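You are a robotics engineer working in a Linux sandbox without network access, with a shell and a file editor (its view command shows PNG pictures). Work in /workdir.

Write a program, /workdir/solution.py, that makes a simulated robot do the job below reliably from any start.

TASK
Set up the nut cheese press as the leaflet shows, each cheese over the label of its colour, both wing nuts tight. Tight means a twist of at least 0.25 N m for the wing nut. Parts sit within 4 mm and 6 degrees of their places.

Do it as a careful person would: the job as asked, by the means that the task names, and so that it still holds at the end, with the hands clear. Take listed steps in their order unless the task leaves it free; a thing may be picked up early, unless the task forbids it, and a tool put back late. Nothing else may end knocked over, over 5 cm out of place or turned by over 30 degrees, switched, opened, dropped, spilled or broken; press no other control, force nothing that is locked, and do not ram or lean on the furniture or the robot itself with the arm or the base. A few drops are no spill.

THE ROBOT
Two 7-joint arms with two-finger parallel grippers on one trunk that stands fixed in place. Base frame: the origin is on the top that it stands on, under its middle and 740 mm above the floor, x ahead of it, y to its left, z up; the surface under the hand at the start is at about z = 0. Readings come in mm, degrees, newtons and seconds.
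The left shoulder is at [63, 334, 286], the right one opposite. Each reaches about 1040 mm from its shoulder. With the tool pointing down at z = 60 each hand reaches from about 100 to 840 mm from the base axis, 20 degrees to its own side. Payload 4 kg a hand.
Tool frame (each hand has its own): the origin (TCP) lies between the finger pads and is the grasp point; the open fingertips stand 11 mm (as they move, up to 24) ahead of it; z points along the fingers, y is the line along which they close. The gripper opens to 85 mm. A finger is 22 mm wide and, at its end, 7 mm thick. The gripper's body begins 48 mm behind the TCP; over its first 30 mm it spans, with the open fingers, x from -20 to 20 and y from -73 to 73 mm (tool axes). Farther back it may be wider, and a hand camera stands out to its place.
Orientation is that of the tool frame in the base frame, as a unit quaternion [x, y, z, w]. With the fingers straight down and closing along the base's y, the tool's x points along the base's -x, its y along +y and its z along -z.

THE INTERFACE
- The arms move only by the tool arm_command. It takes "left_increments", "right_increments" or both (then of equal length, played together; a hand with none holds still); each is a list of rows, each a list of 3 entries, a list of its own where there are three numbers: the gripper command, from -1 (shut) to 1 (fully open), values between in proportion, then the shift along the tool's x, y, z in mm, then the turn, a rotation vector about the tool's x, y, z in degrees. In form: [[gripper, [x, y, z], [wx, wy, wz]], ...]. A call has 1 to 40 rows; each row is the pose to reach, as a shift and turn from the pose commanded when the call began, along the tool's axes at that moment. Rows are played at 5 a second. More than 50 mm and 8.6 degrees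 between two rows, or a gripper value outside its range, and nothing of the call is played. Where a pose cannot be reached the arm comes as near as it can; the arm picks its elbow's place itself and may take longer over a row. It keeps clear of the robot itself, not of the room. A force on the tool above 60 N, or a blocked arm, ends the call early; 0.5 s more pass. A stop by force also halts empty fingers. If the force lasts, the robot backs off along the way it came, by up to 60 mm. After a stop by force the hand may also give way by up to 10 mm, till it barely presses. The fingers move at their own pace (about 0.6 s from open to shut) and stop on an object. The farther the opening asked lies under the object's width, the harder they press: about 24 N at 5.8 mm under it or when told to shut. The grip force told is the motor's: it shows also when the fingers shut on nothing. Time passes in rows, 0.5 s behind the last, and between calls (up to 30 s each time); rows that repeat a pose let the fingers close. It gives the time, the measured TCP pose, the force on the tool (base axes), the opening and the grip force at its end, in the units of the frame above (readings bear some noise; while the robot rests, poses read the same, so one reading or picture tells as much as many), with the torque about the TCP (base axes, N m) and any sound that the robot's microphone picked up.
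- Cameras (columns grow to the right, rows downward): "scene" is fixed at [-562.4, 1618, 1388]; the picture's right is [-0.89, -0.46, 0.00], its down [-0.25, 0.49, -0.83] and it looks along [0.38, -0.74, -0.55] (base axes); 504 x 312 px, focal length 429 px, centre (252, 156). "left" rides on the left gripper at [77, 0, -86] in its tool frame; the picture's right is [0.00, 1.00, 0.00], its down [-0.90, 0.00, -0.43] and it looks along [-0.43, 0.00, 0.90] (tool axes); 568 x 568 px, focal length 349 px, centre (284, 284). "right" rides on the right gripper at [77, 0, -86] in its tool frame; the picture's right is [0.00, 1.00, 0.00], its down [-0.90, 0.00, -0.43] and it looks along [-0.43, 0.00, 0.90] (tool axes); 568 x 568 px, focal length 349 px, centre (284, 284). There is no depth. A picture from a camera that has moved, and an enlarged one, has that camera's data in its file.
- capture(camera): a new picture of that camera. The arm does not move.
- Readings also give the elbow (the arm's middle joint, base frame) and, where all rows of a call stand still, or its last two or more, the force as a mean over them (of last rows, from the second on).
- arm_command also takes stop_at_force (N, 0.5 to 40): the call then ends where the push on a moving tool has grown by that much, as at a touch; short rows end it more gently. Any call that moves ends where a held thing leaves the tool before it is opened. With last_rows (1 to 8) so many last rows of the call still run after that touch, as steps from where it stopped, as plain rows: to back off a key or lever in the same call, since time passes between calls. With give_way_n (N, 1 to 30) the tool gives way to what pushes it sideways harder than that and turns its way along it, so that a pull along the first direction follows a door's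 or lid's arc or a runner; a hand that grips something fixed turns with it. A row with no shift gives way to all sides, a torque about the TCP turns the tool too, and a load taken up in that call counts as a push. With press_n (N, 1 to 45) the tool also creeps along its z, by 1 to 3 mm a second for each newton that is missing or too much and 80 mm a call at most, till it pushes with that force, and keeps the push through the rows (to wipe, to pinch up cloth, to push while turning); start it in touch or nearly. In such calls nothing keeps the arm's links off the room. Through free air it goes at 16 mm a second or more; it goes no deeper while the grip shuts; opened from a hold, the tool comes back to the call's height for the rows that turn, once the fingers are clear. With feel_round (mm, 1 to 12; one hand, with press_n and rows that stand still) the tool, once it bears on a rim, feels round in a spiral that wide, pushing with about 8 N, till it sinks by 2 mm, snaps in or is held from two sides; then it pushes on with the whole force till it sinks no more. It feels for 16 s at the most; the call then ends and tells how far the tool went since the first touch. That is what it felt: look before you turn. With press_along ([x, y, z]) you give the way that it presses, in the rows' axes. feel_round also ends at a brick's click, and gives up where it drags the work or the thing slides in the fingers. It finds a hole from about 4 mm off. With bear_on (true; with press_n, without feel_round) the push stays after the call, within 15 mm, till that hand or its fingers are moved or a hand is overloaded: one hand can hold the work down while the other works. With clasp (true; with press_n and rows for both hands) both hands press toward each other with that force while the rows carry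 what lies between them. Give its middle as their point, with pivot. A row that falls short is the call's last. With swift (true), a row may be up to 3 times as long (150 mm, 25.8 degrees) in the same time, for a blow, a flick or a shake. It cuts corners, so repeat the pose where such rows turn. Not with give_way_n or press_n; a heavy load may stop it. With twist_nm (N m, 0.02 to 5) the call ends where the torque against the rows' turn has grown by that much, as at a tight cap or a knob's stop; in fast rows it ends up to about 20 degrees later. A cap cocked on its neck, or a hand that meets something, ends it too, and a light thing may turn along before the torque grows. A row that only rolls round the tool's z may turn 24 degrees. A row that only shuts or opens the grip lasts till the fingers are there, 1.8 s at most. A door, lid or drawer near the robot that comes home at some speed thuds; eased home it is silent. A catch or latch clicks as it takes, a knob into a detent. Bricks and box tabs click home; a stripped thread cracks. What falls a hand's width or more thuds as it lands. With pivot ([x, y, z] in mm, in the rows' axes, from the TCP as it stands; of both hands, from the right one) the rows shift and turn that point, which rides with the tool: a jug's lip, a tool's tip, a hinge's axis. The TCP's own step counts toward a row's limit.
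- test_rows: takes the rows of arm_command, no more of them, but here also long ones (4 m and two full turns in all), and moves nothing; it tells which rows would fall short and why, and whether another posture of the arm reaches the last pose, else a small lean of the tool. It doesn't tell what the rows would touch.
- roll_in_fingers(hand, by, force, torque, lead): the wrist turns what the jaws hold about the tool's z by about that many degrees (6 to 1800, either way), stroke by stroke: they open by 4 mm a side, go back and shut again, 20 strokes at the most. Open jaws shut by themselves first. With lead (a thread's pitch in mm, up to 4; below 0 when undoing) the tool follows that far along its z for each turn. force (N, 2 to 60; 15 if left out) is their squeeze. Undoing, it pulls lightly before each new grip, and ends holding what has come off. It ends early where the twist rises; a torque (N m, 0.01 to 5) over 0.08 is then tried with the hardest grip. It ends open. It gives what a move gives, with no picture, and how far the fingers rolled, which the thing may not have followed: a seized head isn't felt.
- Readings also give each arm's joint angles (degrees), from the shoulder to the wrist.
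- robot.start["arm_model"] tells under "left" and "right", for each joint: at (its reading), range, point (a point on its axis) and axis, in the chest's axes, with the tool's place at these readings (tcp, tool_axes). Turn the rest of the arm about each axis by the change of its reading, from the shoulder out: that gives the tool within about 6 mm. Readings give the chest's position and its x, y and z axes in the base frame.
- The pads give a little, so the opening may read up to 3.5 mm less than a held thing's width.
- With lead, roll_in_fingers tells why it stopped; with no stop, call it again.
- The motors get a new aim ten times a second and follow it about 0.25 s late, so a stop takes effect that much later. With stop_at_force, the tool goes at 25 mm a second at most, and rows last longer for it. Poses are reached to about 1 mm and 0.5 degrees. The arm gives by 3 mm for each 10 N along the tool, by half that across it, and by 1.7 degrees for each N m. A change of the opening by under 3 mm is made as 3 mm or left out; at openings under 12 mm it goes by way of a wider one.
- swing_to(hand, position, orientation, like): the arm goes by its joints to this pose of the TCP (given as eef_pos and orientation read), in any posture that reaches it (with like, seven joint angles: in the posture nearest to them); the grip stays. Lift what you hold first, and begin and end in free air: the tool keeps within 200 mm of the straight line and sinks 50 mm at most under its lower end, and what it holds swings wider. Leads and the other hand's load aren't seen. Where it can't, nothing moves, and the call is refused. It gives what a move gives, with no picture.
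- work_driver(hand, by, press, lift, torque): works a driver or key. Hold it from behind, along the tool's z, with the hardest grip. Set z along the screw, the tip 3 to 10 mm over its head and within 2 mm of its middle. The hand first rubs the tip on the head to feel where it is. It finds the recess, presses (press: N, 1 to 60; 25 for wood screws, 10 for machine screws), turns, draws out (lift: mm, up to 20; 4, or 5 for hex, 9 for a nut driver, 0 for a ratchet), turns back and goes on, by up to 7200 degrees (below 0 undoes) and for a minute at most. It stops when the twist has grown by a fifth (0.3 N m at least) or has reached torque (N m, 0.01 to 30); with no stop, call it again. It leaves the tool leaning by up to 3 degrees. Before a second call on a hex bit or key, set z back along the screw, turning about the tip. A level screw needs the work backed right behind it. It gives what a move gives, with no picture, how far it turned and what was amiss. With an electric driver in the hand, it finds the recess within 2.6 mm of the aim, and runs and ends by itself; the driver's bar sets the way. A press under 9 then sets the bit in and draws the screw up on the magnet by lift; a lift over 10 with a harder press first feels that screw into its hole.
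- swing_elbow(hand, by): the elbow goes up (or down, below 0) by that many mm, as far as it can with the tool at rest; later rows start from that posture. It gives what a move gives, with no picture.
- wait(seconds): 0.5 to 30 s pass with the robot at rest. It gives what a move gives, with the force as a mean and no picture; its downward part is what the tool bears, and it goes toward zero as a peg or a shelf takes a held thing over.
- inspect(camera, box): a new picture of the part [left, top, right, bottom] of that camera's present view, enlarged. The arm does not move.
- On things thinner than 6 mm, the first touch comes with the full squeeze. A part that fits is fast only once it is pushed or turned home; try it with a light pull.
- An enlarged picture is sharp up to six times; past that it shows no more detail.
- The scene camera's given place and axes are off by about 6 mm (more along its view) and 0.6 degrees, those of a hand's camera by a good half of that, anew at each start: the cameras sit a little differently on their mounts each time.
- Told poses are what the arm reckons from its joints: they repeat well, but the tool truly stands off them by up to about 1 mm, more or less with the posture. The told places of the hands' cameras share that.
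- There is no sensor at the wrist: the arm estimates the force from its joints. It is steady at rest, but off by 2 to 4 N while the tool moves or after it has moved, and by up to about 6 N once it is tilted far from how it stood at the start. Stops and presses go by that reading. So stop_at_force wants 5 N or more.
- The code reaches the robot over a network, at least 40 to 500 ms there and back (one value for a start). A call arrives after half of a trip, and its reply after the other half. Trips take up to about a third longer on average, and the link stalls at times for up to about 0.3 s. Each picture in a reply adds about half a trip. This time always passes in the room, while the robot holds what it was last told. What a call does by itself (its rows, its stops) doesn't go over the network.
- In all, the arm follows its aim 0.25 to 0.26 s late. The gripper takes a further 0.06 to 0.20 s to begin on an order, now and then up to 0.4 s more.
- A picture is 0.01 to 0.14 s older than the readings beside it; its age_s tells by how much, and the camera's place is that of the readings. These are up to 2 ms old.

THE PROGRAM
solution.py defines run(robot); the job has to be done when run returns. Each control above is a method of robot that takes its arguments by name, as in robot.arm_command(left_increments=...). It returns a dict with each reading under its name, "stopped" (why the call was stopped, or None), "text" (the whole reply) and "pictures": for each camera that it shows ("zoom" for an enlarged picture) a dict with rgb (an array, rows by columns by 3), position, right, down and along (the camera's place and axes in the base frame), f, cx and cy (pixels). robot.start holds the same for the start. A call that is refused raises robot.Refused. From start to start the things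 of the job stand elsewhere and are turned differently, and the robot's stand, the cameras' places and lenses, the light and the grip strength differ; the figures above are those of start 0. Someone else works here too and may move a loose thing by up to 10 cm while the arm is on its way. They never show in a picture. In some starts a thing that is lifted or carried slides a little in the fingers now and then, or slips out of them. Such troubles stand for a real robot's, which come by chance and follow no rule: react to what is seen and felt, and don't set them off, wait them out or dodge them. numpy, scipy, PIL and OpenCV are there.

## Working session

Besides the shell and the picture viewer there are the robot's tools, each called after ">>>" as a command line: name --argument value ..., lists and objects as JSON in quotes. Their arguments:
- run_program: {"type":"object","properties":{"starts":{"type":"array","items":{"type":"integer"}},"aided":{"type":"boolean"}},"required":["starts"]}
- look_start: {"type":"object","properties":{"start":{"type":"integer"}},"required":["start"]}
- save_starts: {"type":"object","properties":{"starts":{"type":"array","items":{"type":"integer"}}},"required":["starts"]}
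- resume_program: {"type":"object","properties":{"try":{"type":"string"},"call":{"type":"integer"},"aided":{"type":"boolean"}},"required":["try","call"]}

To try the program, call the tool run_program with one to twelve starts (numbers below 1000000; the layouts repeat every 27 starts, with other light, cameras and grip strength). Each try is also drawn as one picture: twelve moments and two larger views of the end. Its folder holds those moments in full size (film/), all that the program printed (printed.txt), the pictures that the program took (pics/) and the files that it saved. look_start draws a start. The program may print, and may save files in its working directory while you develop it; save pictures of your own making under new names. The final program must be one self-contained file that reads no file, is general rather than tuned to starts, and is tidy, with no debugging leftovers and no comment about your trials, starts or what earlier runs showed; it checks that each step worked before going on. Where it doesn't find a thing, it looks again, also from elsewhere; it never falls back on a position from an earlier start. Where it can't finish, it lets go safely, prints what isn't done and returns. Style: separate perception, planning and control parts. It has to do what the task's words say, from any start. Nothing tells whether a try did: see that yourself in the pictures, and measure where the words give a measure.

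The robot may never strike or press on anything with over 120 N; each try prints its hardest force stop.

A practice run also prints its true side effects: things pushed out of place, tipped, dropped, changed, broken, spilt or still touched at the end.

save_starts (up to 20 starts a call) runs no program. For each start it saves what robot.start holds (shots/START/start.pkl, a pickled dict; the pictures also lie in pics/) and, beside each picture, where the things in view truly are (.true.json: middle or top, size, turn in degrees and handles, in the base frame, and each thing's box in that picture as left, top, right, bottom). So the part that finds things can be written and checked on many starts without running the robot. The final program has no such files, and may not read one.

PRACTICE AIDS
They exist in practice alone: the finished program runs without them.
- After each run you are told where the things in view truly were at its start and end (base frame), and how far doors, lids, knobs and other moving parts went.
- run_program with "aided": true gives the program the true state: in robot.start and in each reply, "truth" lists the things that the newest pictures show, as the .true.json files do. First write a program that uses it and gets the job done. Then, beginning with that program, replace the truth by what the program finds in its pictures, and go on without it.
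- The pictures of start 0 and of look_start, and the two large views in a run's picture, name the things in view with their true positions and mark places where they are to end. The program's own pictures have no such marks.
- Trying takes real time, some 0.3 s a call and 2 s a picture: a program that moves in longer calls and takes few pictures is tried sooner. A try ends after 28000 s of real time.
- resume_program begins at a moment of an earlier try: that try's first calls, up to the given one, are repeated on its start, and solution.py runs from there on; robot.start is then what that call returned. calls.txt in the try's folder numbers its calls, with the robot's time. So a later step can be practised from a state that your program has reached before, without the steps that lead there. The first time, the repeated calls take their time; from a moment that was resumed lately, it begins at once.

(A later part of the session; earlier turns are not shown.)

View /workdir/runs/042_start135/film.png

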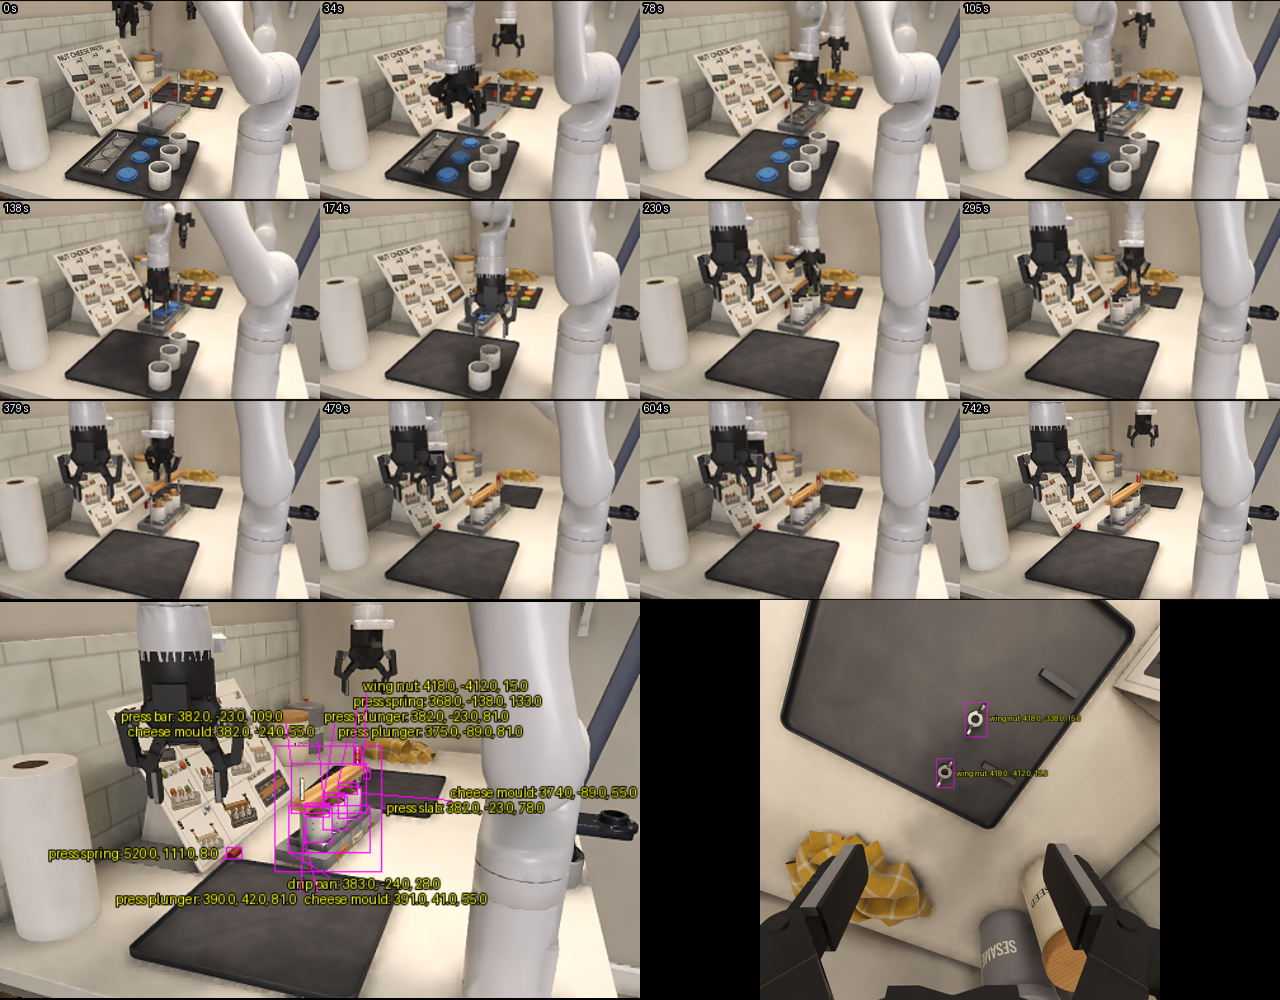

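```bash
cd /workdir; grep -v "peak\| find \|[0-9] fallen " runs/042_start139/log.txt | sed -n '/===== bar/,/===== spring/p' | cut -c1-170; echo; grep -v "peak\| find \|[0-9] fallen " runs/042_start141/log.txt | sed -n '/===== drip pan/,/===== drain/p' | cut -c1-170
```

```text
#166 ===== bar
#167    r t=370.1 n=7 [346.7  96.2 195.1 269.7  -0.2   0. ] e [ 1.35  1.04 -0.4 ] [-0.2  0.  -0.3] w 85.30 0.00 F [ 0.2 -0.9 -0.1] Tz 0.40 sw 1 q7 36 
#168 rod 0.55 [0.38 0.43 0.  ] [345.73  95.59   0.  ]
#169    r t=373.1 n=6 [ 345.6 -136.   195.   269.8   -0.    -0. ] e [ 0.58  0.4  -0.5 ] [ 0.  -0.  -0.2] w 85.30 0.10 F [-0.7  0.3  0. ] Tz 0.20 sw 1 q7 58 
#170 rod 0.73 [ 0.54 -0.22  0.  ] [ 345.56 -136.62    0.  ]
#170 grasp bar 0.91 [ 518.69 -423.35   39.23  249.96   -0.38   -0.98]
#171    r t=376.7 n=10 [ 517.8 -423.5  168.4  249.9   -0.3   -0.9] e [-0.89 -0.15 -0.37] [ 0.1  0.1 -0.1] w 50.00 0.00 F [-1.9 -0.3 -0.1] Tz 0.29 sw 10 q7 92 
#172 follow bar 0.93 [ 507.83 -455.27   12.76] [0.34 0.2  0.  ]  69.98
#173    r t=378.9 n=3 [ 519.1 -422.9   64.8  249.9   -0.4   -0.8] e [-0.81  0.1  -0.8 ] [-0.   0.1 -0.2] w 50.00 0.10 F [ 0.9  2.4 -0.2] Tz 0.14 sw 9 q7 95 
#174    r t=380.9 n=6 [ 520.1 -423.6   39.6  249.9   -0.5   -0.9] e [ 0.27 -0.35 -0.43] [-0.1  0.1 -0.2] w 50.00 0.10 F [-0.8  0.   0.1] Tz 0.24 sw 9 q7 97 stop_at_force
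#175    r t=382.4 n=1 [ 520.  -423.2   39.9  249.9   -0.5   -0.9] e [ 0.17  0.05 -0.13] [-0.1  0.1 -0.2] w 32.00 31.30 F [-0.2 -0.5 -0.7] Tz 0.21 sw 9 q7 97 
#176    r t=389.2 n=18 [380.3  14.  199.2 269.4  -0.1  -0.1] e [ 0.57  0.41 -0.41] [ 0.1 -0.1 -0.5] w 32.00 32.10 F [ 2.3  0.4 -1.2] Tz 0.27 sw 7 q7 50 
#177 held bar 0.73 [-0.65  2.12  0.6 ] [-0.    0.08 -0.09] 
#177 rod 0.67 [ 0.46 -0.32  0.  ] [346.19  95.06   0.  ]
#178    r t=392.3 n=2 [344.5  14.8 200.  269.8  -0.   -0.2] e [ 0.96  1.21 -0.68] [ 0.1 -0.2 -0.5] w 32.00 32.00 F [ 0.2  0.8 -0.6] Tz 0.17 sw 6 q7 47 
#179    r t=393.3 n=1 [344.5  13.  188.5 269.8  -0.   -0.2] e [ 1.68  0.26 -0.49] [ 0.1 -0.2 -0.5] w 32.00 31.80 F [-0.4  1.6 -0.6] Tz 0.10 sw 6 q7 47 
#179 entry [ -0.73   0.94 -59.39] 0.01
#180    r t=394.9 n=4 [343.6  14.4 173.6 269.8  -0.5  -0.2] e [ 1.51  0.72 -0.2 ] [-0.4 -0.2 -0.5] w 32.00 31.90 F [-0.3  2.1  1.8] Tz 0.29 sw 7 q7 47 stop_at_force
#180 seat bar [ 0.17 -0.22 -0.58] [-0.3  2.1  1.8]
#181 held bar 0.79 [ 0.75 -1.01 -2.72] [0.   3.29 0.  ] 
#181 ends 141.27 156.34
#182    r t=398.6 n=5 [380.4  13.1 198.5 270.    3.2  -0. ] e [ 0.87  0.75 -0.98] [ 0.  -0.  -0.3] w 32.00 31.70 F [-0.8  0.3 -0.6] Tz 0.24 sw 6 q7 53 
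#183 held bar 0.76 [-0.5  -0.05  0.13] [ 0.   -0.26 -0.  ] 
#183 rod 0.76 [-0.32 -0.06  0.  ] [345.87  95.01   0.  ]
#184    r t=401.7 n=2 [345.9  12.5 200.3 270.5   3.3  -0.1] e [ 1.2   0.68 -0.35] [ 0.1 -0.1 -0.2] w 32.00 31.60 F [-0.9  0.  -2. ] Tz 0.19 sw 5 q7 50 
#185    r t=402.7 n=1 [345.2  12.1 187.4 270.5   3.2   0. ] e [ 1.16  0.25 -0.66] [ 0.  -0.  -0.2] w 32.00 32.00 F [-0.7  0.5 -0.7] Tz 0.20 sw 5 q7 50 
#185 entry [  0.08   0.46 -58.94] -0.11
#186    r t=404.3 n=4 [345.8  13.5 173.5 270.4   2.8   0. ] e [1.68 1.19 0.18] [-0.5 -0.1 -0.3] w 32.00 31.60 F [-1.2  0.8  1. ] Tz 0.27 sw 6 q7 51 stop_at_force
#186 seat bar [-0.47 -0.71 -1.12] [-1.2  0.8  1. ]
#187 held bar 0.76 [ 0.18 -0.33 -0.97] [-0.    2.46  0.  ] 
#187 ends 142.16 153.05
#188    r t=408.1 n=5 [379.6  12.  199.7 269.2   5.5  -0. ] e [ 1.21  0.55 -0.24] [ 0.1  0.  -0.3] w 32.00 31.70 F [0.  0.  0.2] Tz 0.23 sw 6 q7 55 
#189 held bar 0.74 [-0.03  0.36 -0.33] [-0.    0.67  0.  ] 
#189 rod 0.80 [ 0.05 -0.25  0.  ] [345.91  94.76   0.  ]
#190    r t=411.1 n=2 [343.8  11.1 199.2 269.3   5.5  -0. ] e [ 0.79  0.   -0.72] [ 0.1 -0.  -0.5] w 32.00 32.30 F [ 1.9  0.8 -0.3] Tz 0.34 sw 5 q7 51 
#191    r t=412.1 n=1 [344.8  11.7 188.1 269.2   5.4   0. ] e [ 1.42  0.06 -0.3 ] [-0.   0.1 -0.6] w 32.00 32.00 F [-2.6 -0.4 -0.6] Tz 0.15 sw 5 q7 51 
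#191 entry [ -0.54  -0.02 -59.67] 0.27
#192    r t=413.7 n=4 [344.2  12.5 173.3 269.2   5.   -0. ] e [1.37 0.88 0.36] [-0.4  0.  -0.6] w 32.00 31.20 F [0.1 0.5 1.8] Tz 0.32 sw 5 q7 51 stop_at_force
#192 seat bar [ 0.02 -0.63 -0.9 ] [0.1 0.5 1.8]
#193 held bar 0.76 [ 0.12 -0.21 -0.86] [-0.    1.77  0.  ] 
#193 ends 141.50 153.05
#194    r t=417.5 n=5 [381.6  12.  199.8 270.5   8.   -0.2] e [ 1.35  0.82 -0.33] [ 0.2 -0.3 -0.3] w 32.00 32.30 F [-0.4  0.9 -0.6] Tz 0.18 sw 5 q7 58 
#195 held bar 0.76 [ 0.23  0.23 -0.63] [-0.    0.39  0.  ] 
#195 rod 0.76 [-0.01  0.25  0.  ] [345.91  95.01   0.  ]
#196    r t=420.3 n=2 [345.9  10.5 199.7 271.    8.   -0.2] e [ 1.18  0.51 -0.2 ] [ 0.2 -0.3 -0.2] w 32.00 31.50 F [1.  0.3 0. ] Tz 0.13 sw 4 q7 55 
#197    r t=421.3 n=1 [346.   10.4 187.2 270.9   7.9  -0.1] e [ 1.4   0.12 -0.56] [ 0.1 -0.3 -0.3] w 32.00 31.60 F [0.3 0.4 0.8] Tz 0.20 sw 4 q7 56 
#197 entry [ -0.14   0.43 -58.88] -0.06
#198    r t=422.9 n=4 [345.6  11.7 172.7 270.9   7.5  -0.1] e [ 1.14  0.98 -0.38] [-0.4 -0.3 -0.3] w 32.00 31.90 F [0.8 2.2 2.8] Tz 0.26 sw 4 q7 56 stop_at_force
#198 seat bar [ 0.26 -0.64 -0.45] [0.8 2.2 2.8]
#199 held bar 0.80 [-0.13  0.32 -0.73] [-0.    2.05  0.  ] 
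#199 ends 140.88 152.45
#199 MISHAP the bar does not go on
#200    r t=436.0 n=36 [440.9 -51.8  43.9  90.1 -10.5  -0. ] e [ 1.5  -0.57 -0.73] [-0.2  0.   0.1] w 32.00 32.00 F [0.2 0.2 0.4] Tz 0.33 sw 44 q7 -95 
#201 elbow 14.16
#202    r t=440.5 n=5 [441.1 -51.4  26.4  89.7 -10.8   0.1] e [ 1.7  -0.17  1.77] [-0.5  0.1 -0.3] w 32.00 32.10 F [-0.1  0.8  3.1] Tz 0.18 sw 15 q7 -122 stop_at_force st
#203    r t=442.3 n=4 [440.3 -51.3  81.   89.7 -10.4  -0.3] e [ 0.9  -0.07 -0.4 ] [-0.1 -0.3 -0.3] w 43.90 0.10 F [ 0.  -0.5 -1.8] Tz 0.33 sw 14 q7 -122 
#204    r t=444.3 n=5 [441.  -44.6 152.1  89.7  -0.3  -0.2] e [ 1.15  0.73 -0.02] [-0.3 -0.2 -0.3] w 85.00 0.10 F [-0.2 -1.  -0.2] Tz 0.43 sw 11 q7 -116 
#206    r t=448.8 n=16 [463.1  -7.8 152.  209.8   0.1   0.1] e [ 1.6   0.03 -0.12] [ 0.1  0.1 -0.2] w 85.00 0.00 F [-0.6 -0.1  1.7] Tz 0.10 sw -8 q7 -14 
#207 check bar 0.08 [-0.96 -0.19  1.86] 3.51 
#207 sought bar 0.84 [441.88 -21.61   6.25] 0.27 
#208    r t=468.9 n=7 [347.7  95.1 194.7 209.5  -0.1  -0. ] e [ 1.79  0.09 -0.8 ] [-0.1 -0.  -0.5] w 85.00 0.00 F [1.  0.5 1.5] Tz 0.30 sw -8 q7 -32 
#209 rod 0.66 [0.01 0.41 0.  ] [345.92  95.42   0.  ]
#210    r t=471.7 n=6 [ 342.3 -136.3  195.2  209.5    0.2    0.1] e [ 0.38  0.24 -0.3 ] [ 0.2  0.1 -0.5] w 85.00 0.00 F [0.2 1.5 0.6] Tz 0.34 sw -4 q7 -8 
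#211 rod 0.58 [ 3.79 -0.41  0.  ] [ 345.72 -136.95    0.  ]
#211 grasp bar 11.66 [442.06  12.43  29.33 269.53  -0.09  -0.26]
#212    r t=475.3 n=10 [443.6  13.5 158.  269.4  -0.3  -0.2] e [ 1.54  1.07 -0.87] [-0.2  0.1 -0.2] w 50.00 0.00 F [-0.6  0.4  1.3] Tz 0.15 sw -15 q7 35 
#213 follow bar 0.89 [442.37 -21.83  -1.6 ] [ 0.46 -0.22  0.  ]  -90.47
#214    r t=477.6 n=3 [442.6  11.9  56.6 269.4  -0.2  -0.3] e [1.63 0.76 0.4 ] [-0.1 -0.1 -0.4] w 50.00 0.00 F [-0.5 -1.1 -0.2] Tz 0.25 sw -15 q7 32 
#215    r t=479.6 n=6 [442.6  11.6  28.6 269.4  -0.2  -0.3] e [ 1.72  0.15 -0.33] [-0.1 -0.1 -0.4] w 50.00 0.00 F [-0.2  1.4  1.2] Tz 0.30 sw -15 q7 31 stop_at_force
#216    r t=481.3 n=1 [442.7  11.5  29.  269.4  -0.2  -0.3] e [1.82 0.05 0.07] [-0.1 -0.1 -0.4] w 32.00 31.60 F [-0.2  0.1  1.7] Tz 0.28 sw -15 q7 31 
#217    r t=483.7 n=7 [381.5  12.8 203.8 269.4   0.1  -0.4] e [1.58 0.56 0.61] [ 0.2 -0.3 -0.4] w 32.00 31.70 F [ 2.4  0.1 -0.1] Tz 0.34 sw -14 q7 31 
#218 held bar 0.76 [-0.02  1.18 -1.23] [-0.   -0.17 -0.18] 
#218 rod 0.70 [0.1  0.11 0.  ] [346.01  95.19   0.  ]
#219    r t=486.4 n=2 [344.8  12.6 201.2 270.2   0.   -0.2] e [ 1.52  0.71 -0.19] [ 0.1 -0.1 -0.2] w 32.00 32.10 F [ 1.5 -0.3 -0.8] Tz 0.20 sw -13 q7 28 
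#220    r t=487.4 n=1 [344.3  12.  189.6 270.2   0.   -0.2] e [ 1.3   0.24 -0.56] [ 0.1 -0.1 -0.2] w 32.00 31.90 F [-0.5  1.7  0.1] Tz 0.24 sw -14 q7 28 
#220 entry [  0.22   0.48 -58.84] -0.23
#221    r t=489.1 n=4 [344.7  13.2 175.  270.1   0.   -0.2] e [ 1.49  0.96 -0.52] [ 0.1 -0.1 -0.3] w 32.00 31.50 F [0.8 1.3 2.4] Tz 0.39 sw -14 q7 27 stop_at_force
#221 seat bar [-0.14 -0.72 -0.04] [0.8 1.3 2.4]
#222 held bar 0.77 [ 0.08  0.03 -0.61] [-0.    0.07  0.  ] 
#222 ends 146.10 146.20
#223    r t=491.6 n=1 [344.7  13.2 175.3 270.1   0.   -0.2] e [ 1.45  0.97 -0.24] [ 0.1 -0.2 -0.3] w 32.00 32.10 F [0.7 1.2 2.3] Tz 0.39 sw -14 q7 27 
#224    r t=494.3 n=12 [345.   13.3 146.3 270.1   0.   -0.2] e [ 1.75  1.07 17.91] [ 0.1 -0.2 -0.3] w 32.00 31.90 F [-1.2 -0.8  1.8] Tz 0.42 sw -14 q7 26 stop_at_force st
#224 seat bar [ -0.3   -0.1  -18.15] [-1.2 -0.8  1.8]
#225    r t=504.9 n=2 [344.4  13.  129.4 270.4  -1.1  -0.5] e [  1.15   0.77 -16.9 ] [-1.1 -0.5  0.1] w 32.00 31.30 F [ 1.3 -0.8  1. ] Tz 0.27 sw -14 q7 24 press_n press_
#226 held bar 0.76 [ 0.11 -0.21  0.89] [-0.    0.87  0.  ] 
#226 ends 99.73 100.92
#227    r t=508.6 n=4 [344.7  13.5 184.4 270.4  -1.1  -0.5] e [0.3 0.5 0. ] [-0. -0.  0.] w 43.90 0.00 F [-1.9 -0.1  0.6] Tz 0.28 sw -14 q7 27 
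#228 check bar 0.84 [-0.06  0.2  -1.03] 0.21 
#228 ===== spring

#18 ===== drip pan
#18 grasp drip pan 3.15 [448.6  298.01  25.13 267.08   5.99  -0.31]
#19    l t=52.5 n=5 [448.8 298.1 132.4 266.8   6.1  -0.2] e [ 0.2   0.09 -0.01] [ 0.1  0.1 -0.2] w 85.10 0.10 F [-1.7  0.6  0.7] Tz 0.06 sw -12 q7 -85 
#20 follow drip pan 0.80 [449.33 299.88   4.  ] [0.65 0.35 0.  ]  87.02
#21    l t=54.1 n=2 [449.1 299.   51.2 267.2   6.2  -0.1] e [0.05 0.73 0.06] [ 0.2  0.2 -0. ] w 85.10 0.20 F [0.1 0.2 1.8] Tz 0.07 sw -13 q7 -81 
#22    l t=56.1 n=6 [448.5 298.1  30.7 267.2   6.1  -0.2] e [-0.69  0.46  5.63] [ 0.1  0.1 -0. ] w 85.10 0.00 F [-0.1 -0.8  0.8] Tz 0.05 sw -12 q7 -80 stop_at_force stopp
#22 MISHAP the fingers met something at the drip pan
#23    l t=57.3 n=3 [449.3 297.7  61.  267.2   6.2  -0.3] e [0.11 0.06 0.3 ] [ 0.2 -0.  -0. ] w 85.10 0.10 F [-0.5  0.5 -0.2] Tz -0.20 sw -13 q7 -82 
#24    r t=58.4 n=2 [ 339.3 -320.3  165.7  199.9    0.1   -0.1] e [-0.7 -0.3  0.7] [ 0.1 -0.1 -0.1] w 85.10 0.00 F [-0.2 -1.7 -1.2] Tz 0.05 sw -1 q7 18 
#25    l t=60.1 n=5 [449.6 324.8 155.1 269.8  -0.   -0.2] e [ 0.27 -0.08  0.92] [ 0.  -0.2 -0.2] w 85.10 0.00 F [-0.3  0.   0.6] Tz -0.05 sw -11 q7 -76 
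#27    l t=64.3 n=16 [471.2 288.  154.5 150.1   0.    0.1] e [0.22 0.62 0.32] [0.  0.1 0.1] w 85.10 0.00 F [-0.2  0.6  0.3] Tz 0.03 sw 3 q7 22 
#28 sought drip pan 0.78 [445.88 329.81  12.55] 0.00 
#29    l t=89.5 n=8 [368.   98.2 196.4 150.    0.1   0.1] e [-0.14 -0.14  0.9 ] [ 0.1  0.1 -0. ] w 85.10 0.00 F [0.9 1.7 1.6] Tz 0.05 sw 5 q7 -11 
#30 rod 0.72 [-0.16  0.2   0.  ] [367.98  98.54   0.  ]
#31    r t=91.9 n=6 [ 419.4 -381.2  230.   199.9    0.2    0.2] e [-0.6 -1.2  0. ] [ 0.2  0.2 -0.1] w 85.10 0.00 F [-0.9 -0.1  0.1] Tz 0.06 sw -1 q7 29 
#32    l t=93.8 n=6 [ 353.2 -132.9  195.5  150.1    0.3    0.2] e [-0.15  0.1   0.  ] [0.3 0.2 0.1] w 85.10 0.00 F [-0.3  0.7  0.3] Tz 0.03 sw 9 q7 -33 
#33 rod 0.74 [-0.32  0.02  0.  ] [ 353.03 -132.98    0.  ]
#33 grasp drip pan 3.37 [445.94 331.33  25.13  87.43  -5.99   0.27]
#34    l t=98.0 n=14 [446.  331.9 132.6  87.4  -5.9   0.4] e [0.06 0.57 0.19] [ 0.1  0.1 -0. ] w 85.10 0.10 F [-1.   1.   1.3] Tz 0.10 sw 21 q7 78 
#35 elbow 9.49
#36 follow drip pan 0.75 [445.33 330.25   4.  ] [-0.54  0.44  0.  ]  87.58
#37    l t=101.2 n=2 [445.2 331.9  51.1  87.4  -5.9   0.4] e [0.36 0.3  0.36] [ 0.1  0.1 -0.2] w 85.10 0.00 F [-0.3  0.5  1.5] Tz 0.11 sw 10 q7 91 
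#38    l t=103.0 n=6 [445.9 331.8  25.3  87.4  -5.9   0.2] e [0.86 0.33 0.53] [ 0.1 -0.1 -0.2] w 85.10 0.00 F [-0.4  0.8  1.4] Tz 0.13 sw 10 q7 90 stop_at_force
#39    l t=104.7 n=1 [445.6 331.6  25.3  87.4  -5.9   0.4] e [0.56 0.13 0.53] [ 0.1  0.1 -0.2] w 75.90 21.10 F [-1.3 -1.2  0.7] Tz 0.14 sw 10 q7 90 
#40 held drip pan 0.67 [ 0.24 -0.48  0.21] [-0.   -0.12 -0.  ] 
#41    l t=114.6 n=22 [360.3 -15.6  61.8  85.9  -6.1   0.5] e [-0.04 -0.05  0.12] [-0.  -0.1 -0.3] w 75.90 21.60 F [-0.1  0.3 -2.2] Tz -0.04 sw 8 q7 43 
#42 held drip pan 0.62 [ 0.69  0.03 -0.1 ] [-0.   -0.29 -0.  ] 
#42 follow slab 0.79 [360.8 -17.9   0. ] [ 0.29 -0.67  0.  ]  86.14
#43    l t=119.0 n=1 [359.6 -14.1  49.7  86.5  -6.    0.3] e [-0.84  0.76  0.3 ] [ 0.  -0.1  0.1] w 75.90 21.40 F [-0.3 -0.1 -1.1] Tz 0.05 sw 8 q7 43 
#43 entry [ 0.75 -0.83 -9.38] -0.38
#44    l t=120.4 n=4 [361.3 -15.7  40.   86.4  -6.    0.3] e [ 0.11 -0.01  1.99] [ 0.  -0.1  0. ] w 75.90 22.60 F [-0.7  0.5  5. ] Tz -0.09 sw 8 q7 43 stop_at_force
#44 seat drip pan [-0.95  0.76 -1.68] [-0.7  0.5  5. ]
#45    l t=122.5 n=4 [360.7 -15.1  93.4  86.5  -6.    0.3] e [-0.49  0.59  0.39] [ 0.  -0.1  0.1] w 85.10 0.00 F [ 0.   0.5 -0.6] Tz -0.02 sw 8 q7 43 
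#46 check drip pan 0.69 [ 0.77 -0.68 -0.72] 1.04 
#46 ===== drain plate
```

```bash
cd /workdir; cat dev/src/7_job.py
```

```text
# =========================================================================================== job

class PressMoved(Mishap):
    """The press has to be found anew."""


class GiveUp(Exception):
    """The job cannot be finished."""


class Seat(collections.namedtuple('Seat', 'base place entry')):
    """Where a part goes: the part that it is aligned with, its place in that part's frame, and how far above
    that place it first meets its guide."""

    @property
    def pose(self):
        return levelled(self.base.pose @ rigid(self.place))


# Stances from which each hand surveys its side of the counter, further ones for what those don't show,
# the areas that it searches, and what it is to find there.
SURVEYS = {'left': [(450, -10, 280, 0, 0, 10), (270, -20, 200, 0, 0, -10), (410, 280, 265, 90, 0, 0),
                    (385, 290, 200, 170, 0, 0), (350, 280, 135, 250, 0, 0)],
           'right': [(420, -340, 265, 70, 0, 0), (420, -360, 265, 170, 0, 0), (380, -330, 195, 270, 0, 0),
                     (340, -320, 135, 200, 0, 0)]}
SECOND_LOOKS = {'left': [(440, 380, 220, 200, 0, 0), (450, 170, 220, 120, 0, 0), (420, -40, 250, 60, 0, 0),
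                         (260, 40, 230, 20, 0, 0)],
                'right': [(450, -440, 200, 150, 0, 0), (450, -220, 200, 230, 0, 0), (430, 0, 250, 290, 0, 0),
                          (260, -90, 230, 330, 0, 0)]}
AREAS = {'left': [(170, -180), (560, 480)], 'right': [(170, -570), (600, 200)]}
PARTS = {'left': [('drip pan', PAN, 1), ('slab', SLAB, 1), ('drain plate', PLATE, 3), ('mould', MOULD, 3)],
         'right': [('bar', BAR, 1), ('plunger', PLUNGER, 3), ('cheese', CHEESE, 3), ('spring', SPRING, 2),
                   ('wing nut', NUT, 2)]}

# Before a part goes on a rod it is held to one side, so that the camera sees the rod's end.
ASIDE = {BAR: (0, 34, 0), SPRING: (-8, 12, -8), NUT: (-8, 14, -8)}
NUT_START, PITCH = 153.7, 1.25
TWIST, PROOF_TWIST = 0.45, 0.35     # N m: to tighten a nut with, and to try it with afterwards


class Job:
    def __init__(self, robot):
        self.left, self.right = Arm(robot, 'left'), Arm(robot, 'right')
        self.scene = Scene()
        self.labels, self.tight = None, []

    @property
    def slab(self):
        return self.scene.press[0]

    # ---- getting about

    def travel(self, arm, goal, opening=None):
        """Take the hand and its load to the goal, with room for the load to slide down in the fingers."""
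        other = self.right if arm is self.left else self.left
        if abs(other.pose[1, 3] - goal[1, 3]) < 280 and abs(other.pose[1, 3]) < 370:
            self.park(other)
        if not arm.load:
            arm.unwind()
        opening = arm.opening if opening is None else opening
        extra = apply(inverse(arm.hold), arm.load.shape.skin) + 7 * UP if arm.load else hand_points(round(opening))
        route = plan_route(self.scene.terrain(arm.load), arm.side, arm.aim, goal,
                           np.vstack([hand_points(round(arm.width)), extra]), arm.load is not None)
        stopped = arm.play(route, [arm.opening] * min(2, len(route) - 1) + [opening] * max(1, len(route) - 2))
        if stopped or (arm.load and not arm.holding):
            raise Mishap(stopped or f'the {arm.load.name} slipped out')
        if np.linalg.norm((arm.pose - goal)[:3, 3]) > 12:
            raise Mishap('the arm has fallen short')
        arm.raise_elbow()

    def look_from(self, arm, poses):
        """Views from the poses, or from as near to them as the hand gets."""
        views = []
        for pose in poses:
            try:
                self.travel(arm, pose, 85)
            except Mishap as mishap:
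                self.recover(mishap)
            views.append(arm.look())
        return views

    def park(self, arm):
        yaw = np.clip(arm.yaw, 60, 300)
        self.travel(arm, hand_pose((420, 380 * np.sign(SHOULDERS[arm.side][1]), 230, yaw, 0, 0)))

    def arm_for(self, thing):
        """The arm whose side the thing belongs to, unless it lies too far over on the other."""
        on_the_left = any(shape is thing.shape for _, shape, _ in PARTS['left'])
        return self.left if thing.middle[1] > (-150 if on_the_left else 170) else self.right

    # ---- finding things

    def survey(self):
        """Find all the parts and read the labels."""
        middle_views = []
        for arm, shapes in ((self.left, (PLATE, MOULD)), (self.right, (CHEESE, PLUNGER))):
            area, views = AREAS[arm.side], self.look_from(arm, map(hand_pose, SURVEYS[arm.side]))
            arm.mount = calibrate(views[-4:], shapes, area)
            for view in views:
                view.set_mount(arm.mount)
            middle_views = middle_views or views[:2]
            self.scene.add_tray(views, (370, 300 * np.sign(SHOULDERS[arm.side][1])) + np.array([[-90], [90]]),
                                with_rails=arm is self.right)
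            for thorough in (False, True):
                missing = [name for name, shape, count in PARTS[arm.side] if not self.scene.discover(
                    name, shape, count, views + middle_views * (shape is SPRING), area, thorough)]
                if missing and not thorough:
                    views = views[-2:] + self.look_from(arm, map(hand_pose, SECOND_LOOKS[arm.side]))
            if missing:
                raise GiveUp(f'I cannot find every {missing[0]}')
        self.scene.press = self.scene.all(SLAB)
        self.labels = read_labels(self.slab, middle_views[1:], [])
        if self.labels is None:
            fronts = [hand_pose((*self.slab.middle[:2] - (75, aside), 190, 20, 0, -10)) for aside in (-50, 50)]
            self.labels = read_labels(self.slab, self.look_from(self.left, fronts), self.scene.besides(self.slab))
        log('labels', self.labels, [t.tint for t in self.scene.all(CHEESE)])  #DEV
        if self.labels is None:
            raise GiveUp('I cannot read the labels')

    def outlooks(self, thing):
        """Views in which to search for a thing, each set with the area to search; from near at first, then all over."""
        for height, reach in ((150, 120), (250, 240)):
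            arm = self.arm_for(thing)
            poses = viewpoints(self.scene.terrain(), arm.side, thing.middle, thing.middle[2] / 3 + height, arm.yaw)
            if poses:
                yield self.look_from(arm, poses), thing.middle[:2] + np.array([[-reach], [reach]])
        for arm in sorted((self.left, self.right), key=lambda arm: arm is not self.arm_for(thing)):
            for stance in SECOND_LOOKS[arm.side]:
                poses = viewpoints(self.scene.terrain(), arm.side, stance[:2], stance[2], arm.yaw)
                if poses:
                    yield self.look_from(arm, poses), stance[:2] + np.array([[-160], [160]])

    def relocate(self, thing, seat=None):
        """Look for a thing that is not where it was; tell whether it turns out to sit on the seat.

        A mould may have given way within its play, and a cheese that is down in it is bedded by its plunger.
        """
        into_mould = bool(seat) and seat.base.shape is MOULD
        for views, area in self.outlooks(thing):
            if into_mould:
                self.scene.follow(seat.base, views)
            if seat and self.scene.sits(thing, seat.pose, views):
                return True
            if self.scene.seek(thing, views, area):
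                return into_mould and sunk_in(thing, seat.base)
        raise GiveUp(f'I have lost the {thing.name}')

    def sight_rods(self, arm):
        """Correct the place and the turn of the press from a near view of each rod's end."""
        def over(rod):
            return hand_pose((*apply(self.slab.pose, (rod, 0, ROD_TOP + 40)), np.clip(arm.yaw, 90, 270), 0, 0))

        for _ in range(2):
            if all(self.scene.follow_rod(*self.look_from(arm, [over(rod)])) for rod in RODS[::-1]):
                break
            self.relocate(self.slab)

    def sight(self, seat, part, view):
        """Correct the place of the seat from a picture of it; a long part in the hand hides too much for fine work.

        The part that bears the seat has some play, so the aim is drawn a little toward its due place on the slab.
        """
        if part.shape in ASIDE and self.scene.follow_rod(view):
            return
        slab_seen = self.scene.follow(self.slab, [view], trust=3 * (part.shape in (PAN, BAR)))
        due = seat.pose
        if seat.base is not self.slab and self.scene.follow(seat.base, [view]):
            pull = 0.7 * slab_seen * (due - seat.pose)[:3, 3]
            self.scene.move(self.slab, shifted(self.slab.pose, unit(pull) * min(np.linalg.norm(pull), 0.8)))
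        elif not slab_seen:
            raise PressMoved('the press is not where it was')

    # ---- taking and placing

    def take(self, arm, part, grip, destinations):
        """Grasp the part so that it can be let go at one of the destinations; tell whether there is room for that."""
        sought = []
        for _ in range(4):
            terrain = ROOM if part in self.scene.press else self.scene.terrain(part)
            tool = plan_grasp(terrain, arm.side, part, grip, destinations, arm.yaw)
            if tool is None:
                return False
            hold, before = inverse(part.pose) @ tool, part.middle
            self.travel(arm, shifted(tool, max(60, part.shape.radius) * UP), grip.approach)
            view = arm.look()
            if not self.scene.follow(part, [view]):
                raise (PressMoved if part in self.scene.press else Mishap)(f'the {part.name} is not where it was')
            strays = [stray for stray in self.scene.strays(view) if stray not in sought]
            for stray in strays:
                self.relocate(stray)
            sought += strays
            if not strays and np.linalg.norm(part.middle - before) < 3:
                break
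        else:
            raise Mishap('things do not stay in their places')
        tool = part.pose @ hold
        gap = (tool - arm.pose)[:3, 3]
        arm.play(arm.line(nudged(arm.aim, gap + 26 * UP, turn_of(tool @ inverse(arm.pose))[2] * UP)))
        gap = (tool - arm.pose)[:3, 3]
        if arm.lower(-gap[2], gap[:2], step=5) and arm.pose[2, 3] > tool[2, 3] + 2:
            raise Mishap(f'the fingers met something at the {part.name}')
        if not arm.close_on(part, grip):
            raise Mishap(f'the fingers missed the {part.name}')
        return True

    def look_at_load(self, arm):
        """See how the load sits in the fingers.  Returns the view."""
        part, view = arm.load, arm.look()
        if not arm.holding:
            raise Mishap(f'the {part.name} slipped out')
        seen = as_held(part, view, self.scene.besides(part))
        log('held', part.name, seen.fit, arm.pose[:3, :3].T @ (seen.middle - part.middle), turn_of(inverse(part.pose) @ seen.pose), truth_gap(seen))  #DEV
        if seen.fit < 0.3:
            raise Mishap(f'I cannot make out the {part.name} in the fingers')
        part.fit = seen.fit
        if seen.fit > GOOD_FIT:
            part.pose, arm.hold = seen.pose, inverse(seen.pose) @ arm.pose
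        return view

    def carry(self, arm, seat):
        """Bring the load upright over its seat, and look at both."""
        part = arm.load
        for _ in range(3 if part.shape in ASIDE else 2):
            destination, yaw = self.release_pose(arm, part, seat), arm.yaw
            if part.shape is NUT:
                yaw = bearing(destination[:3, 3] - SHOULDERS[arm.side]) + 270
            tool = plan_release(self.scene.terrain(part), arm.side, part.shape, arm.grip, destination, arm.hold, yaw)
            if tool is None:
                raise Mishap(f'the {part.name} cannot be set down as it is held')
            above = seat.pose[2, 3] + seat.entry + CLEARANCE - destination[2, 3]
            self.travel(arm, shifted(tool @ rigid(ASIDE.get(part.shape, (0, 0, 0))), above * UP))
            self.sight(seat, part, self.look_at_load(arm))
            if lean_of(part.pose) < (1.2 if part.shape is BAR else 2.5):
                break

    @staticmethod
    def release_pose(arm, part, seat):
        """Where the part is let go: one that goes into a mould when the fingers are just over the rim, a nut
        turned so that the wrist is free to go on by half a turn."""
        if part.shape is NUT:
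            return rigid(seat.pose[:3, 3], (bearing(seat.pose[:3, 3] - SHOULDERS[arm.side]) + 90) * UP)
        if seat.base.shape is MOULD:
            grip = GRIPS[part.shape]
            tips = apply(arm.hold, hand_points(round(grip.width)))[:, 2].min() if arm.load else grip.tips[0]
            return shifted(seat.pose, max(0, seat.entry - tips + 1.5) * UP)
        return seat.pose

    def align(self, arm, seat):
        """Bring the load from over its seat to just above the guide."""
        part = arm.load
        turn = wrapped(bearing(seat.pose[:3, 0]) - bearing(part.pose[:3, 0]), 180) * (part.shape in (PAN, BAR))
        for above in (CLEARANCE, 5)[part.shape not in ASIDE:]:
            gap = (seat.pose - part.pose)[:3, 3] + (seat.entry + above) * UP
            arm.play(arm.line(nudged(arm.aim, gap, turn * UP), 20))
            turn = 0
        log('entry', (seat.pose - part.pose)[:3, 3], wrapped(bearing(seat.pose[:3, 0]) - bearing(part.pose[:3, 0]), 180))  #DEV

    @staticmethod
    def sink(arm, goal, step):
        """Lower the load gently to a pose right under it.  Returns by how much it has stopped short."""
        gap = (goal - arm.load.pose)[:3, 3]
        arm.lower(-gap[2], gap[:2], step)
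        log('seat', arm.load.name, (goal - arm.load.pose)[:3, 3], arm.force)  #DEV
        return (arm.load.pose - goal)[2, 3]

    def insert(self, arm, seat, attempt):
        """Lower the load into its guide; tell whether it is in far enough to be let go.

        If it stops short it may have been pushed up in the fingers, so it is looked at and lowered once more.
        """
        part, tolerance = arm.load, min(4, seat.entry / 2.4)

        def is_down():
            return (part.pose - self.release_pose(arm, part, seat))[2, 3] <= tolerance

        def depth():
            return seat.entry - (part.pose - seat.pose)[2, 3]

        for retry in range(2):
            goal = self.release_pose(arm, part, seat)
            self.sink(arm, shifted(goal, -2 * np.allclose(goal, seat.pose) * UP), 5 if seat.entry > 20 else 3)
            if not is_down() and not retry:
                self.look_at_load(arm)
            if is_down() or depth() < 3:
                break
        if not is_down() and attempt and part.shape is not CHEESE:
            arm.feel_in(10)
        return is_down() or depth() > 12

    def thread_bar(self, arm, seat, attempt):
        """Work the bar down the rods, keeping it level; tell whether it is far enough down to be let go.

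        If an end stays on top of its rod, the next attempt is aimed a little to one side, turning about the other.
        """
        bar, goal, reach = arm.load, shifted(seat.pose, (seat.entry - 10) * UP), 3
        for _ in range(4):
            if self.sink(arm, goal, 4) > 4:
                arm.feel_in(8, reach)
            self.look_at_load(arm)
            low, high = sorted(apply(bar.pose, grid(RODS, [0], [0])), key=lambda end: end[2])
            log('ends', low[2], high[2])  #DEV
            if not BAR_SEAT + 4 < high[2] < ROD_TOP - 5:
                break
            arm.play(arm.line(nudged(arm.aim, 0, righting(bar.pose), apply(inverse(arm.hold), BAR.middle))))
            goal, reach = shifted(bar.pose, (BAR_SEAT - 2 - bar.pose[2, 3]) * UP), 1.5
        if low[2] < ROD_TOP - 5 <= high[2]:
            turn = 0.45 * (attempt + 1) * (-1) ** attempt
            self.scene.move(self.slab, nudged(self.slab.pose, 0, turn * UP, apply(inverse(self.slab.pose), low)))
        return high[2] < ROD_TOP - 12

    def start_nut(self, arm, seat, attempt):
        """Set the nut on its rod and give it half a turn; tell whether the thread has taken."""
        self.sink(arm, shifted(seat.pose, -2 * UP), 3)
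        if attempt > 1:
            arm.feel_in(8)
        turns = [nudged(arm.aim, 0, -turn * UP, inverse(arm.hold)[:3, 3]) for turn in np.linspace(7.5, 180, 24)]
        arm.play(turns, press_n=5, twist_nm=TWIST)
        return arm.tug()

    def put(self, arm, seat):
        """Put the load on its seat and let go.  One that does not show plainly in the fingers gets one attempt."""
        part = arm.load
        engage = {BAR: self.thread_bar, NUT: self.start_nut}.get(part.shape, self.insert)
        for attempt in range(4):
            self.carry(arm, seat)
            self.align(arm, seat)
            if engage(arm, seat, attempt):
                return arm.let_go()
            if part.fit < GOOD_FIT:
                break
        raise Mishap(f'the {part.name} does not go on')

    def set_aside(self, arm, spots=None):
        """Stand the load on one of the spots, or on a free place nearby."""
        part, terrain = arm.load, self.scene.terrain(arm.load)
        for lift, spot in itertools.product((0, 4, 10), spots or free_spots(terrain, part)):
            tool = plan_release(terrain, arm.side, part.shape, arm.grip, shifted(spot, lift * UP), arm.hold, arm.yaw)
            if tool is not None:
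                self.travel(arm, shifted(tool, CLEARANCE * UP))
                arm.lower(CLEARANCE + 3)
                return arm.let_go()
        raise Mishap(f'I find no place for the {part.name}')

    def back_off(self, arm):
        """After a mishap: get the hand free and empty."""
        if arm.holding and arm.load not in self.scene.press:
            with contextlib.suppress(Mishap):
                return self.set_aside(arm)
            if arm.holding:
                arm.lower(arm.load.pose[2, 3])
        if arm.load:
            arm.let_go(30)
        else:
            arm.play(arm.line(shifted(arm.aim, 30 * UP), 15))

    def shift_aside(self, part):
        """Move a part to a free place; tell whether the fingers have room for that."""
        arm = self.arm_for(part)
        try:
            for part.pose, grip, spots in makeshifts(self.scene, arm.side, part):
                if self.take(arm, part, grip, spots):
                    self.look_at_load(arm)
                    self.set_aside(arm, spots)
                    return True
            return False
        except Mishap as mishap:
            self.recover(mishap)
            self.relocate(part)
            return True

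    def make_room(self, part, seat):
        """Deal with a part that cannot be taken as it has to be held: if it would be but for its loose
        neighbours, move one of those, and else the part itself."""
        arm, neighbours = self.arm_for(part), self.scene.neighbours(part)
        alone, goals = self.scene.terrain(part, *neighbours), [self.release_pose(arm, part, seat)]
        hemmed_in = (not unhandy(part)
                     and plan_grasp(alone, arm.side, part, GRIPS[part.shape], goals, arm.yaw) is not None)
        if not any(map(self.shift_aside, [*neighbours, part] if hemmed_in else [part, *neighbours])):
            raise Mishap(f'the fingers have no room at the {part.name}')

    def attempt(self, part, seat, again):
        """One go at getting the part on its seat; tell whether it sits there.

        After a go that failed the part has to be looked for, and a long one may have pushed the press.
        """
        if again and self.relocate(part, part.shape is not NUT and seat):
            return True
        arm = self.arm_for(part)
        if part.shape is BAR or (again and part.shape is PAN):
            self.sight_rods(arm)
        if unhandy(part) or not self.take(arm, part, GRIPS[part.shape], [self.release_pose(arm, part, seat)]):
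            self.make_room(part, seat)
            return False
        if part.shape is PAN:       # it has to pass between the rods, with little room at its ends
            self.look_at_load(arm)
        self.put(arm, seat)
        return part.shape is NUT or self.scene.sits(part, seat.pose, [arm.look()])

    def install(self, part, seat):
        """Get the part on its seat, whatever befalls it on the way."""
        log('=====', part.name)  #DEV
        for attempt in range(10):
            try:
                if self.attempt(part, seat, again=attempt > 0):
                    part.pose = part.pose if part.shape is NUT else seat.pose
                    return self.scene.press.append(part)
            except Mishap as mishap:
                self.recover(mishap)
        raise GiveUp(f'the {part.name} will not go into its place')

    def recover(self, mishap):
        print('Trying again:', mishap)
        log('MISHAP', mishap)  #DEV
        for arm in (self.left, self.right):
            if arm.load or arm.pose[2, 3] < 200:
                self.back_off(arm)
        if isinstance(mishap, PressMoved):
            self.relocate(self.slab)

    def install_each(self, shape, seats):
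        """Fill the seats, each with the nearest loose part of the shape.  Returns the parts."""
        for seat in seats:
            loose = [thing for thing in self.scene.all(shape) if thing not in self.scene.press]
            self.install(min(loose, key=lambda thing: np.linalg.norm(thing.middle - seat.pose[:3, 3])), seat)
        return self.scene.press[-len(seats):]

    # ---- the wing nuts

    @staticmethod
    def regrip(arm, nut, turn_back=0, shift=(0, 0, 0)):
        """Open the fingers wider than the wings, turn back, and take hold of the nut again."""
        arm.load = None
        arm.play([arm.aim] + arm.roll(-turn_back, 15, shift), GRIPS[NUT].release)
        arm.raise_elbow()
        if not arm.close_on(nut, GRIPS[NUT]):
            raise Mishap('the fingers missed the wing nut')

    def screw(self, nut, strokes):
        """Turn a nut down by so many half turns at the most; tell whether it has come tight.

        A hand that is off the rod's axis is dragged across by twice that much in a half turn, which shows
        how to centre it for the next.  A rise of the twist counts only if a slow turn in a fresh grip meets it too.
        """
        arm, drag, tight = self.right, np.zeros(3), False
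        nut.pose = levelled(nut.pose)
        if not self.take(arm, nut, GRIPS[NUT], [nut.pose]):
            raise Mishap('the wing nut is out of reach')
        for _ in range(strokes):
            if wrist_turn(arm.aim, arm.side) < 150:
                self.regrip(arm, nut, 180, drag * (0.4, 0.4, 0))
            start, near_seat = arm.pose, nut.pose[2, 3] < NUT_START - 5
            by = min(180, wrist_turn(arm.aim, arm.side) - 90)
            log('nut', nut.pose[:3, 3], bearing(nut.pose[:3, 0]), drag)  #DEV
            resisted = arm.play(arm.roll(by, 7.5 if near_seat else 15, sink=PITCH * by / 360), twist_nm=TWIST)
            drag = (arm.pose - start)[:3, 3] * (by > 150 and not resisted)
            if resisted:
                self.regrip(arm, nut)
                tight = 'torque' in (arm.play(arm.roll(15, 1.5), twist_nm=PROOF_TWIST) or '')
                if tight:
                    break
        arm.let_go()
        if tight and nut.pose[2, 3] > NUT_START - 3:
            raise Mishap('the wing nut sticks before it is down')
        return tight

    def tighten(self, nuts):
        """Turn the nuts down by turns, so that the bar stays level, till both are tight."""
        for strokes, nut in itertools.product((10, 8, 8, 8, 8), nuts):
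            try:
                if nut not in self.tight and self.screw(nut, strokes):
                    self.tight.append(nut)
            except Mishap as mishap:
                self.recover(mishap)
        if len(self.tight) < len(nuts):
            raise GiveUp('a wing nut does not come tight')

    # ---- the leaflet's steps

    def assemble(self):
        self.survey()
        slab, cheeses = self.slab, matched(self.scene.all(CHEESE), self.labels)
        pan, = self.install_each(PAN, [Seat(slab, (0, 0, 19), 4.2)])
        plates = self.install_each(PLATE, [Seat(pan, (x, 0, 4.3), 3.3) for x in SLOTS])
        moulds = self.install_each(MOULD, [Seat(plate, (0, 0, 8), 6) for plate in plates])
        for cheese, mould in zip(cheeses, moulds):
            self.install(cheese, Seat(mould, (0, 0, 6), 42))
        self.install_each(PLUNGER, [Seat(mould, (0, 0, 30), 18) for mould in moulds])
        self.install_each(BAR, [Seat(slab, (0, 0, BAR_SEAT), ROD_TOP - BAR_SEAT)])
        self.install_each(SPRING, [Seat(slab, (x, 0, 117), ROD_TOP - 117) for x in RODS])
        nuts = self.install_each(NUT, [Seat(slab, (x, 0, NUT_START), ROD_TOP - NUT_START) for x in RODS])
        self.tighten(nuts[::-1])

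    def stand_clear(self):
        """Empty both hands, and then take them away from the work."""
        loaded = [arm for arm in (self.left, self.right) if arm.load]
        for step, arms in ((self.back_off, loaded), (self.park, (self.left, self.right))):
            for arm in arms:
                with contextlib.suppress(Mishap):
                    step(arm)

    def undone(self):
        loose = [thing.name for thing in self.scene.besides(*self.scene.press)] if self.labels is not None else ['all']
        return f'parts not in place: {", ".join(loose) or "none"}; wing nuts not tight: {2 - len(self.tight)}'


def run(robot):
    job = Job(robot)
    try:
        job.assemble()
        print('The press is set up, with both wing nuts tight.')
    except (GiveUp, Mishap) as reason:
        print(f'Not done, as {reason} ({job.undone()})')
    finally:
        job.stand_clear()
```

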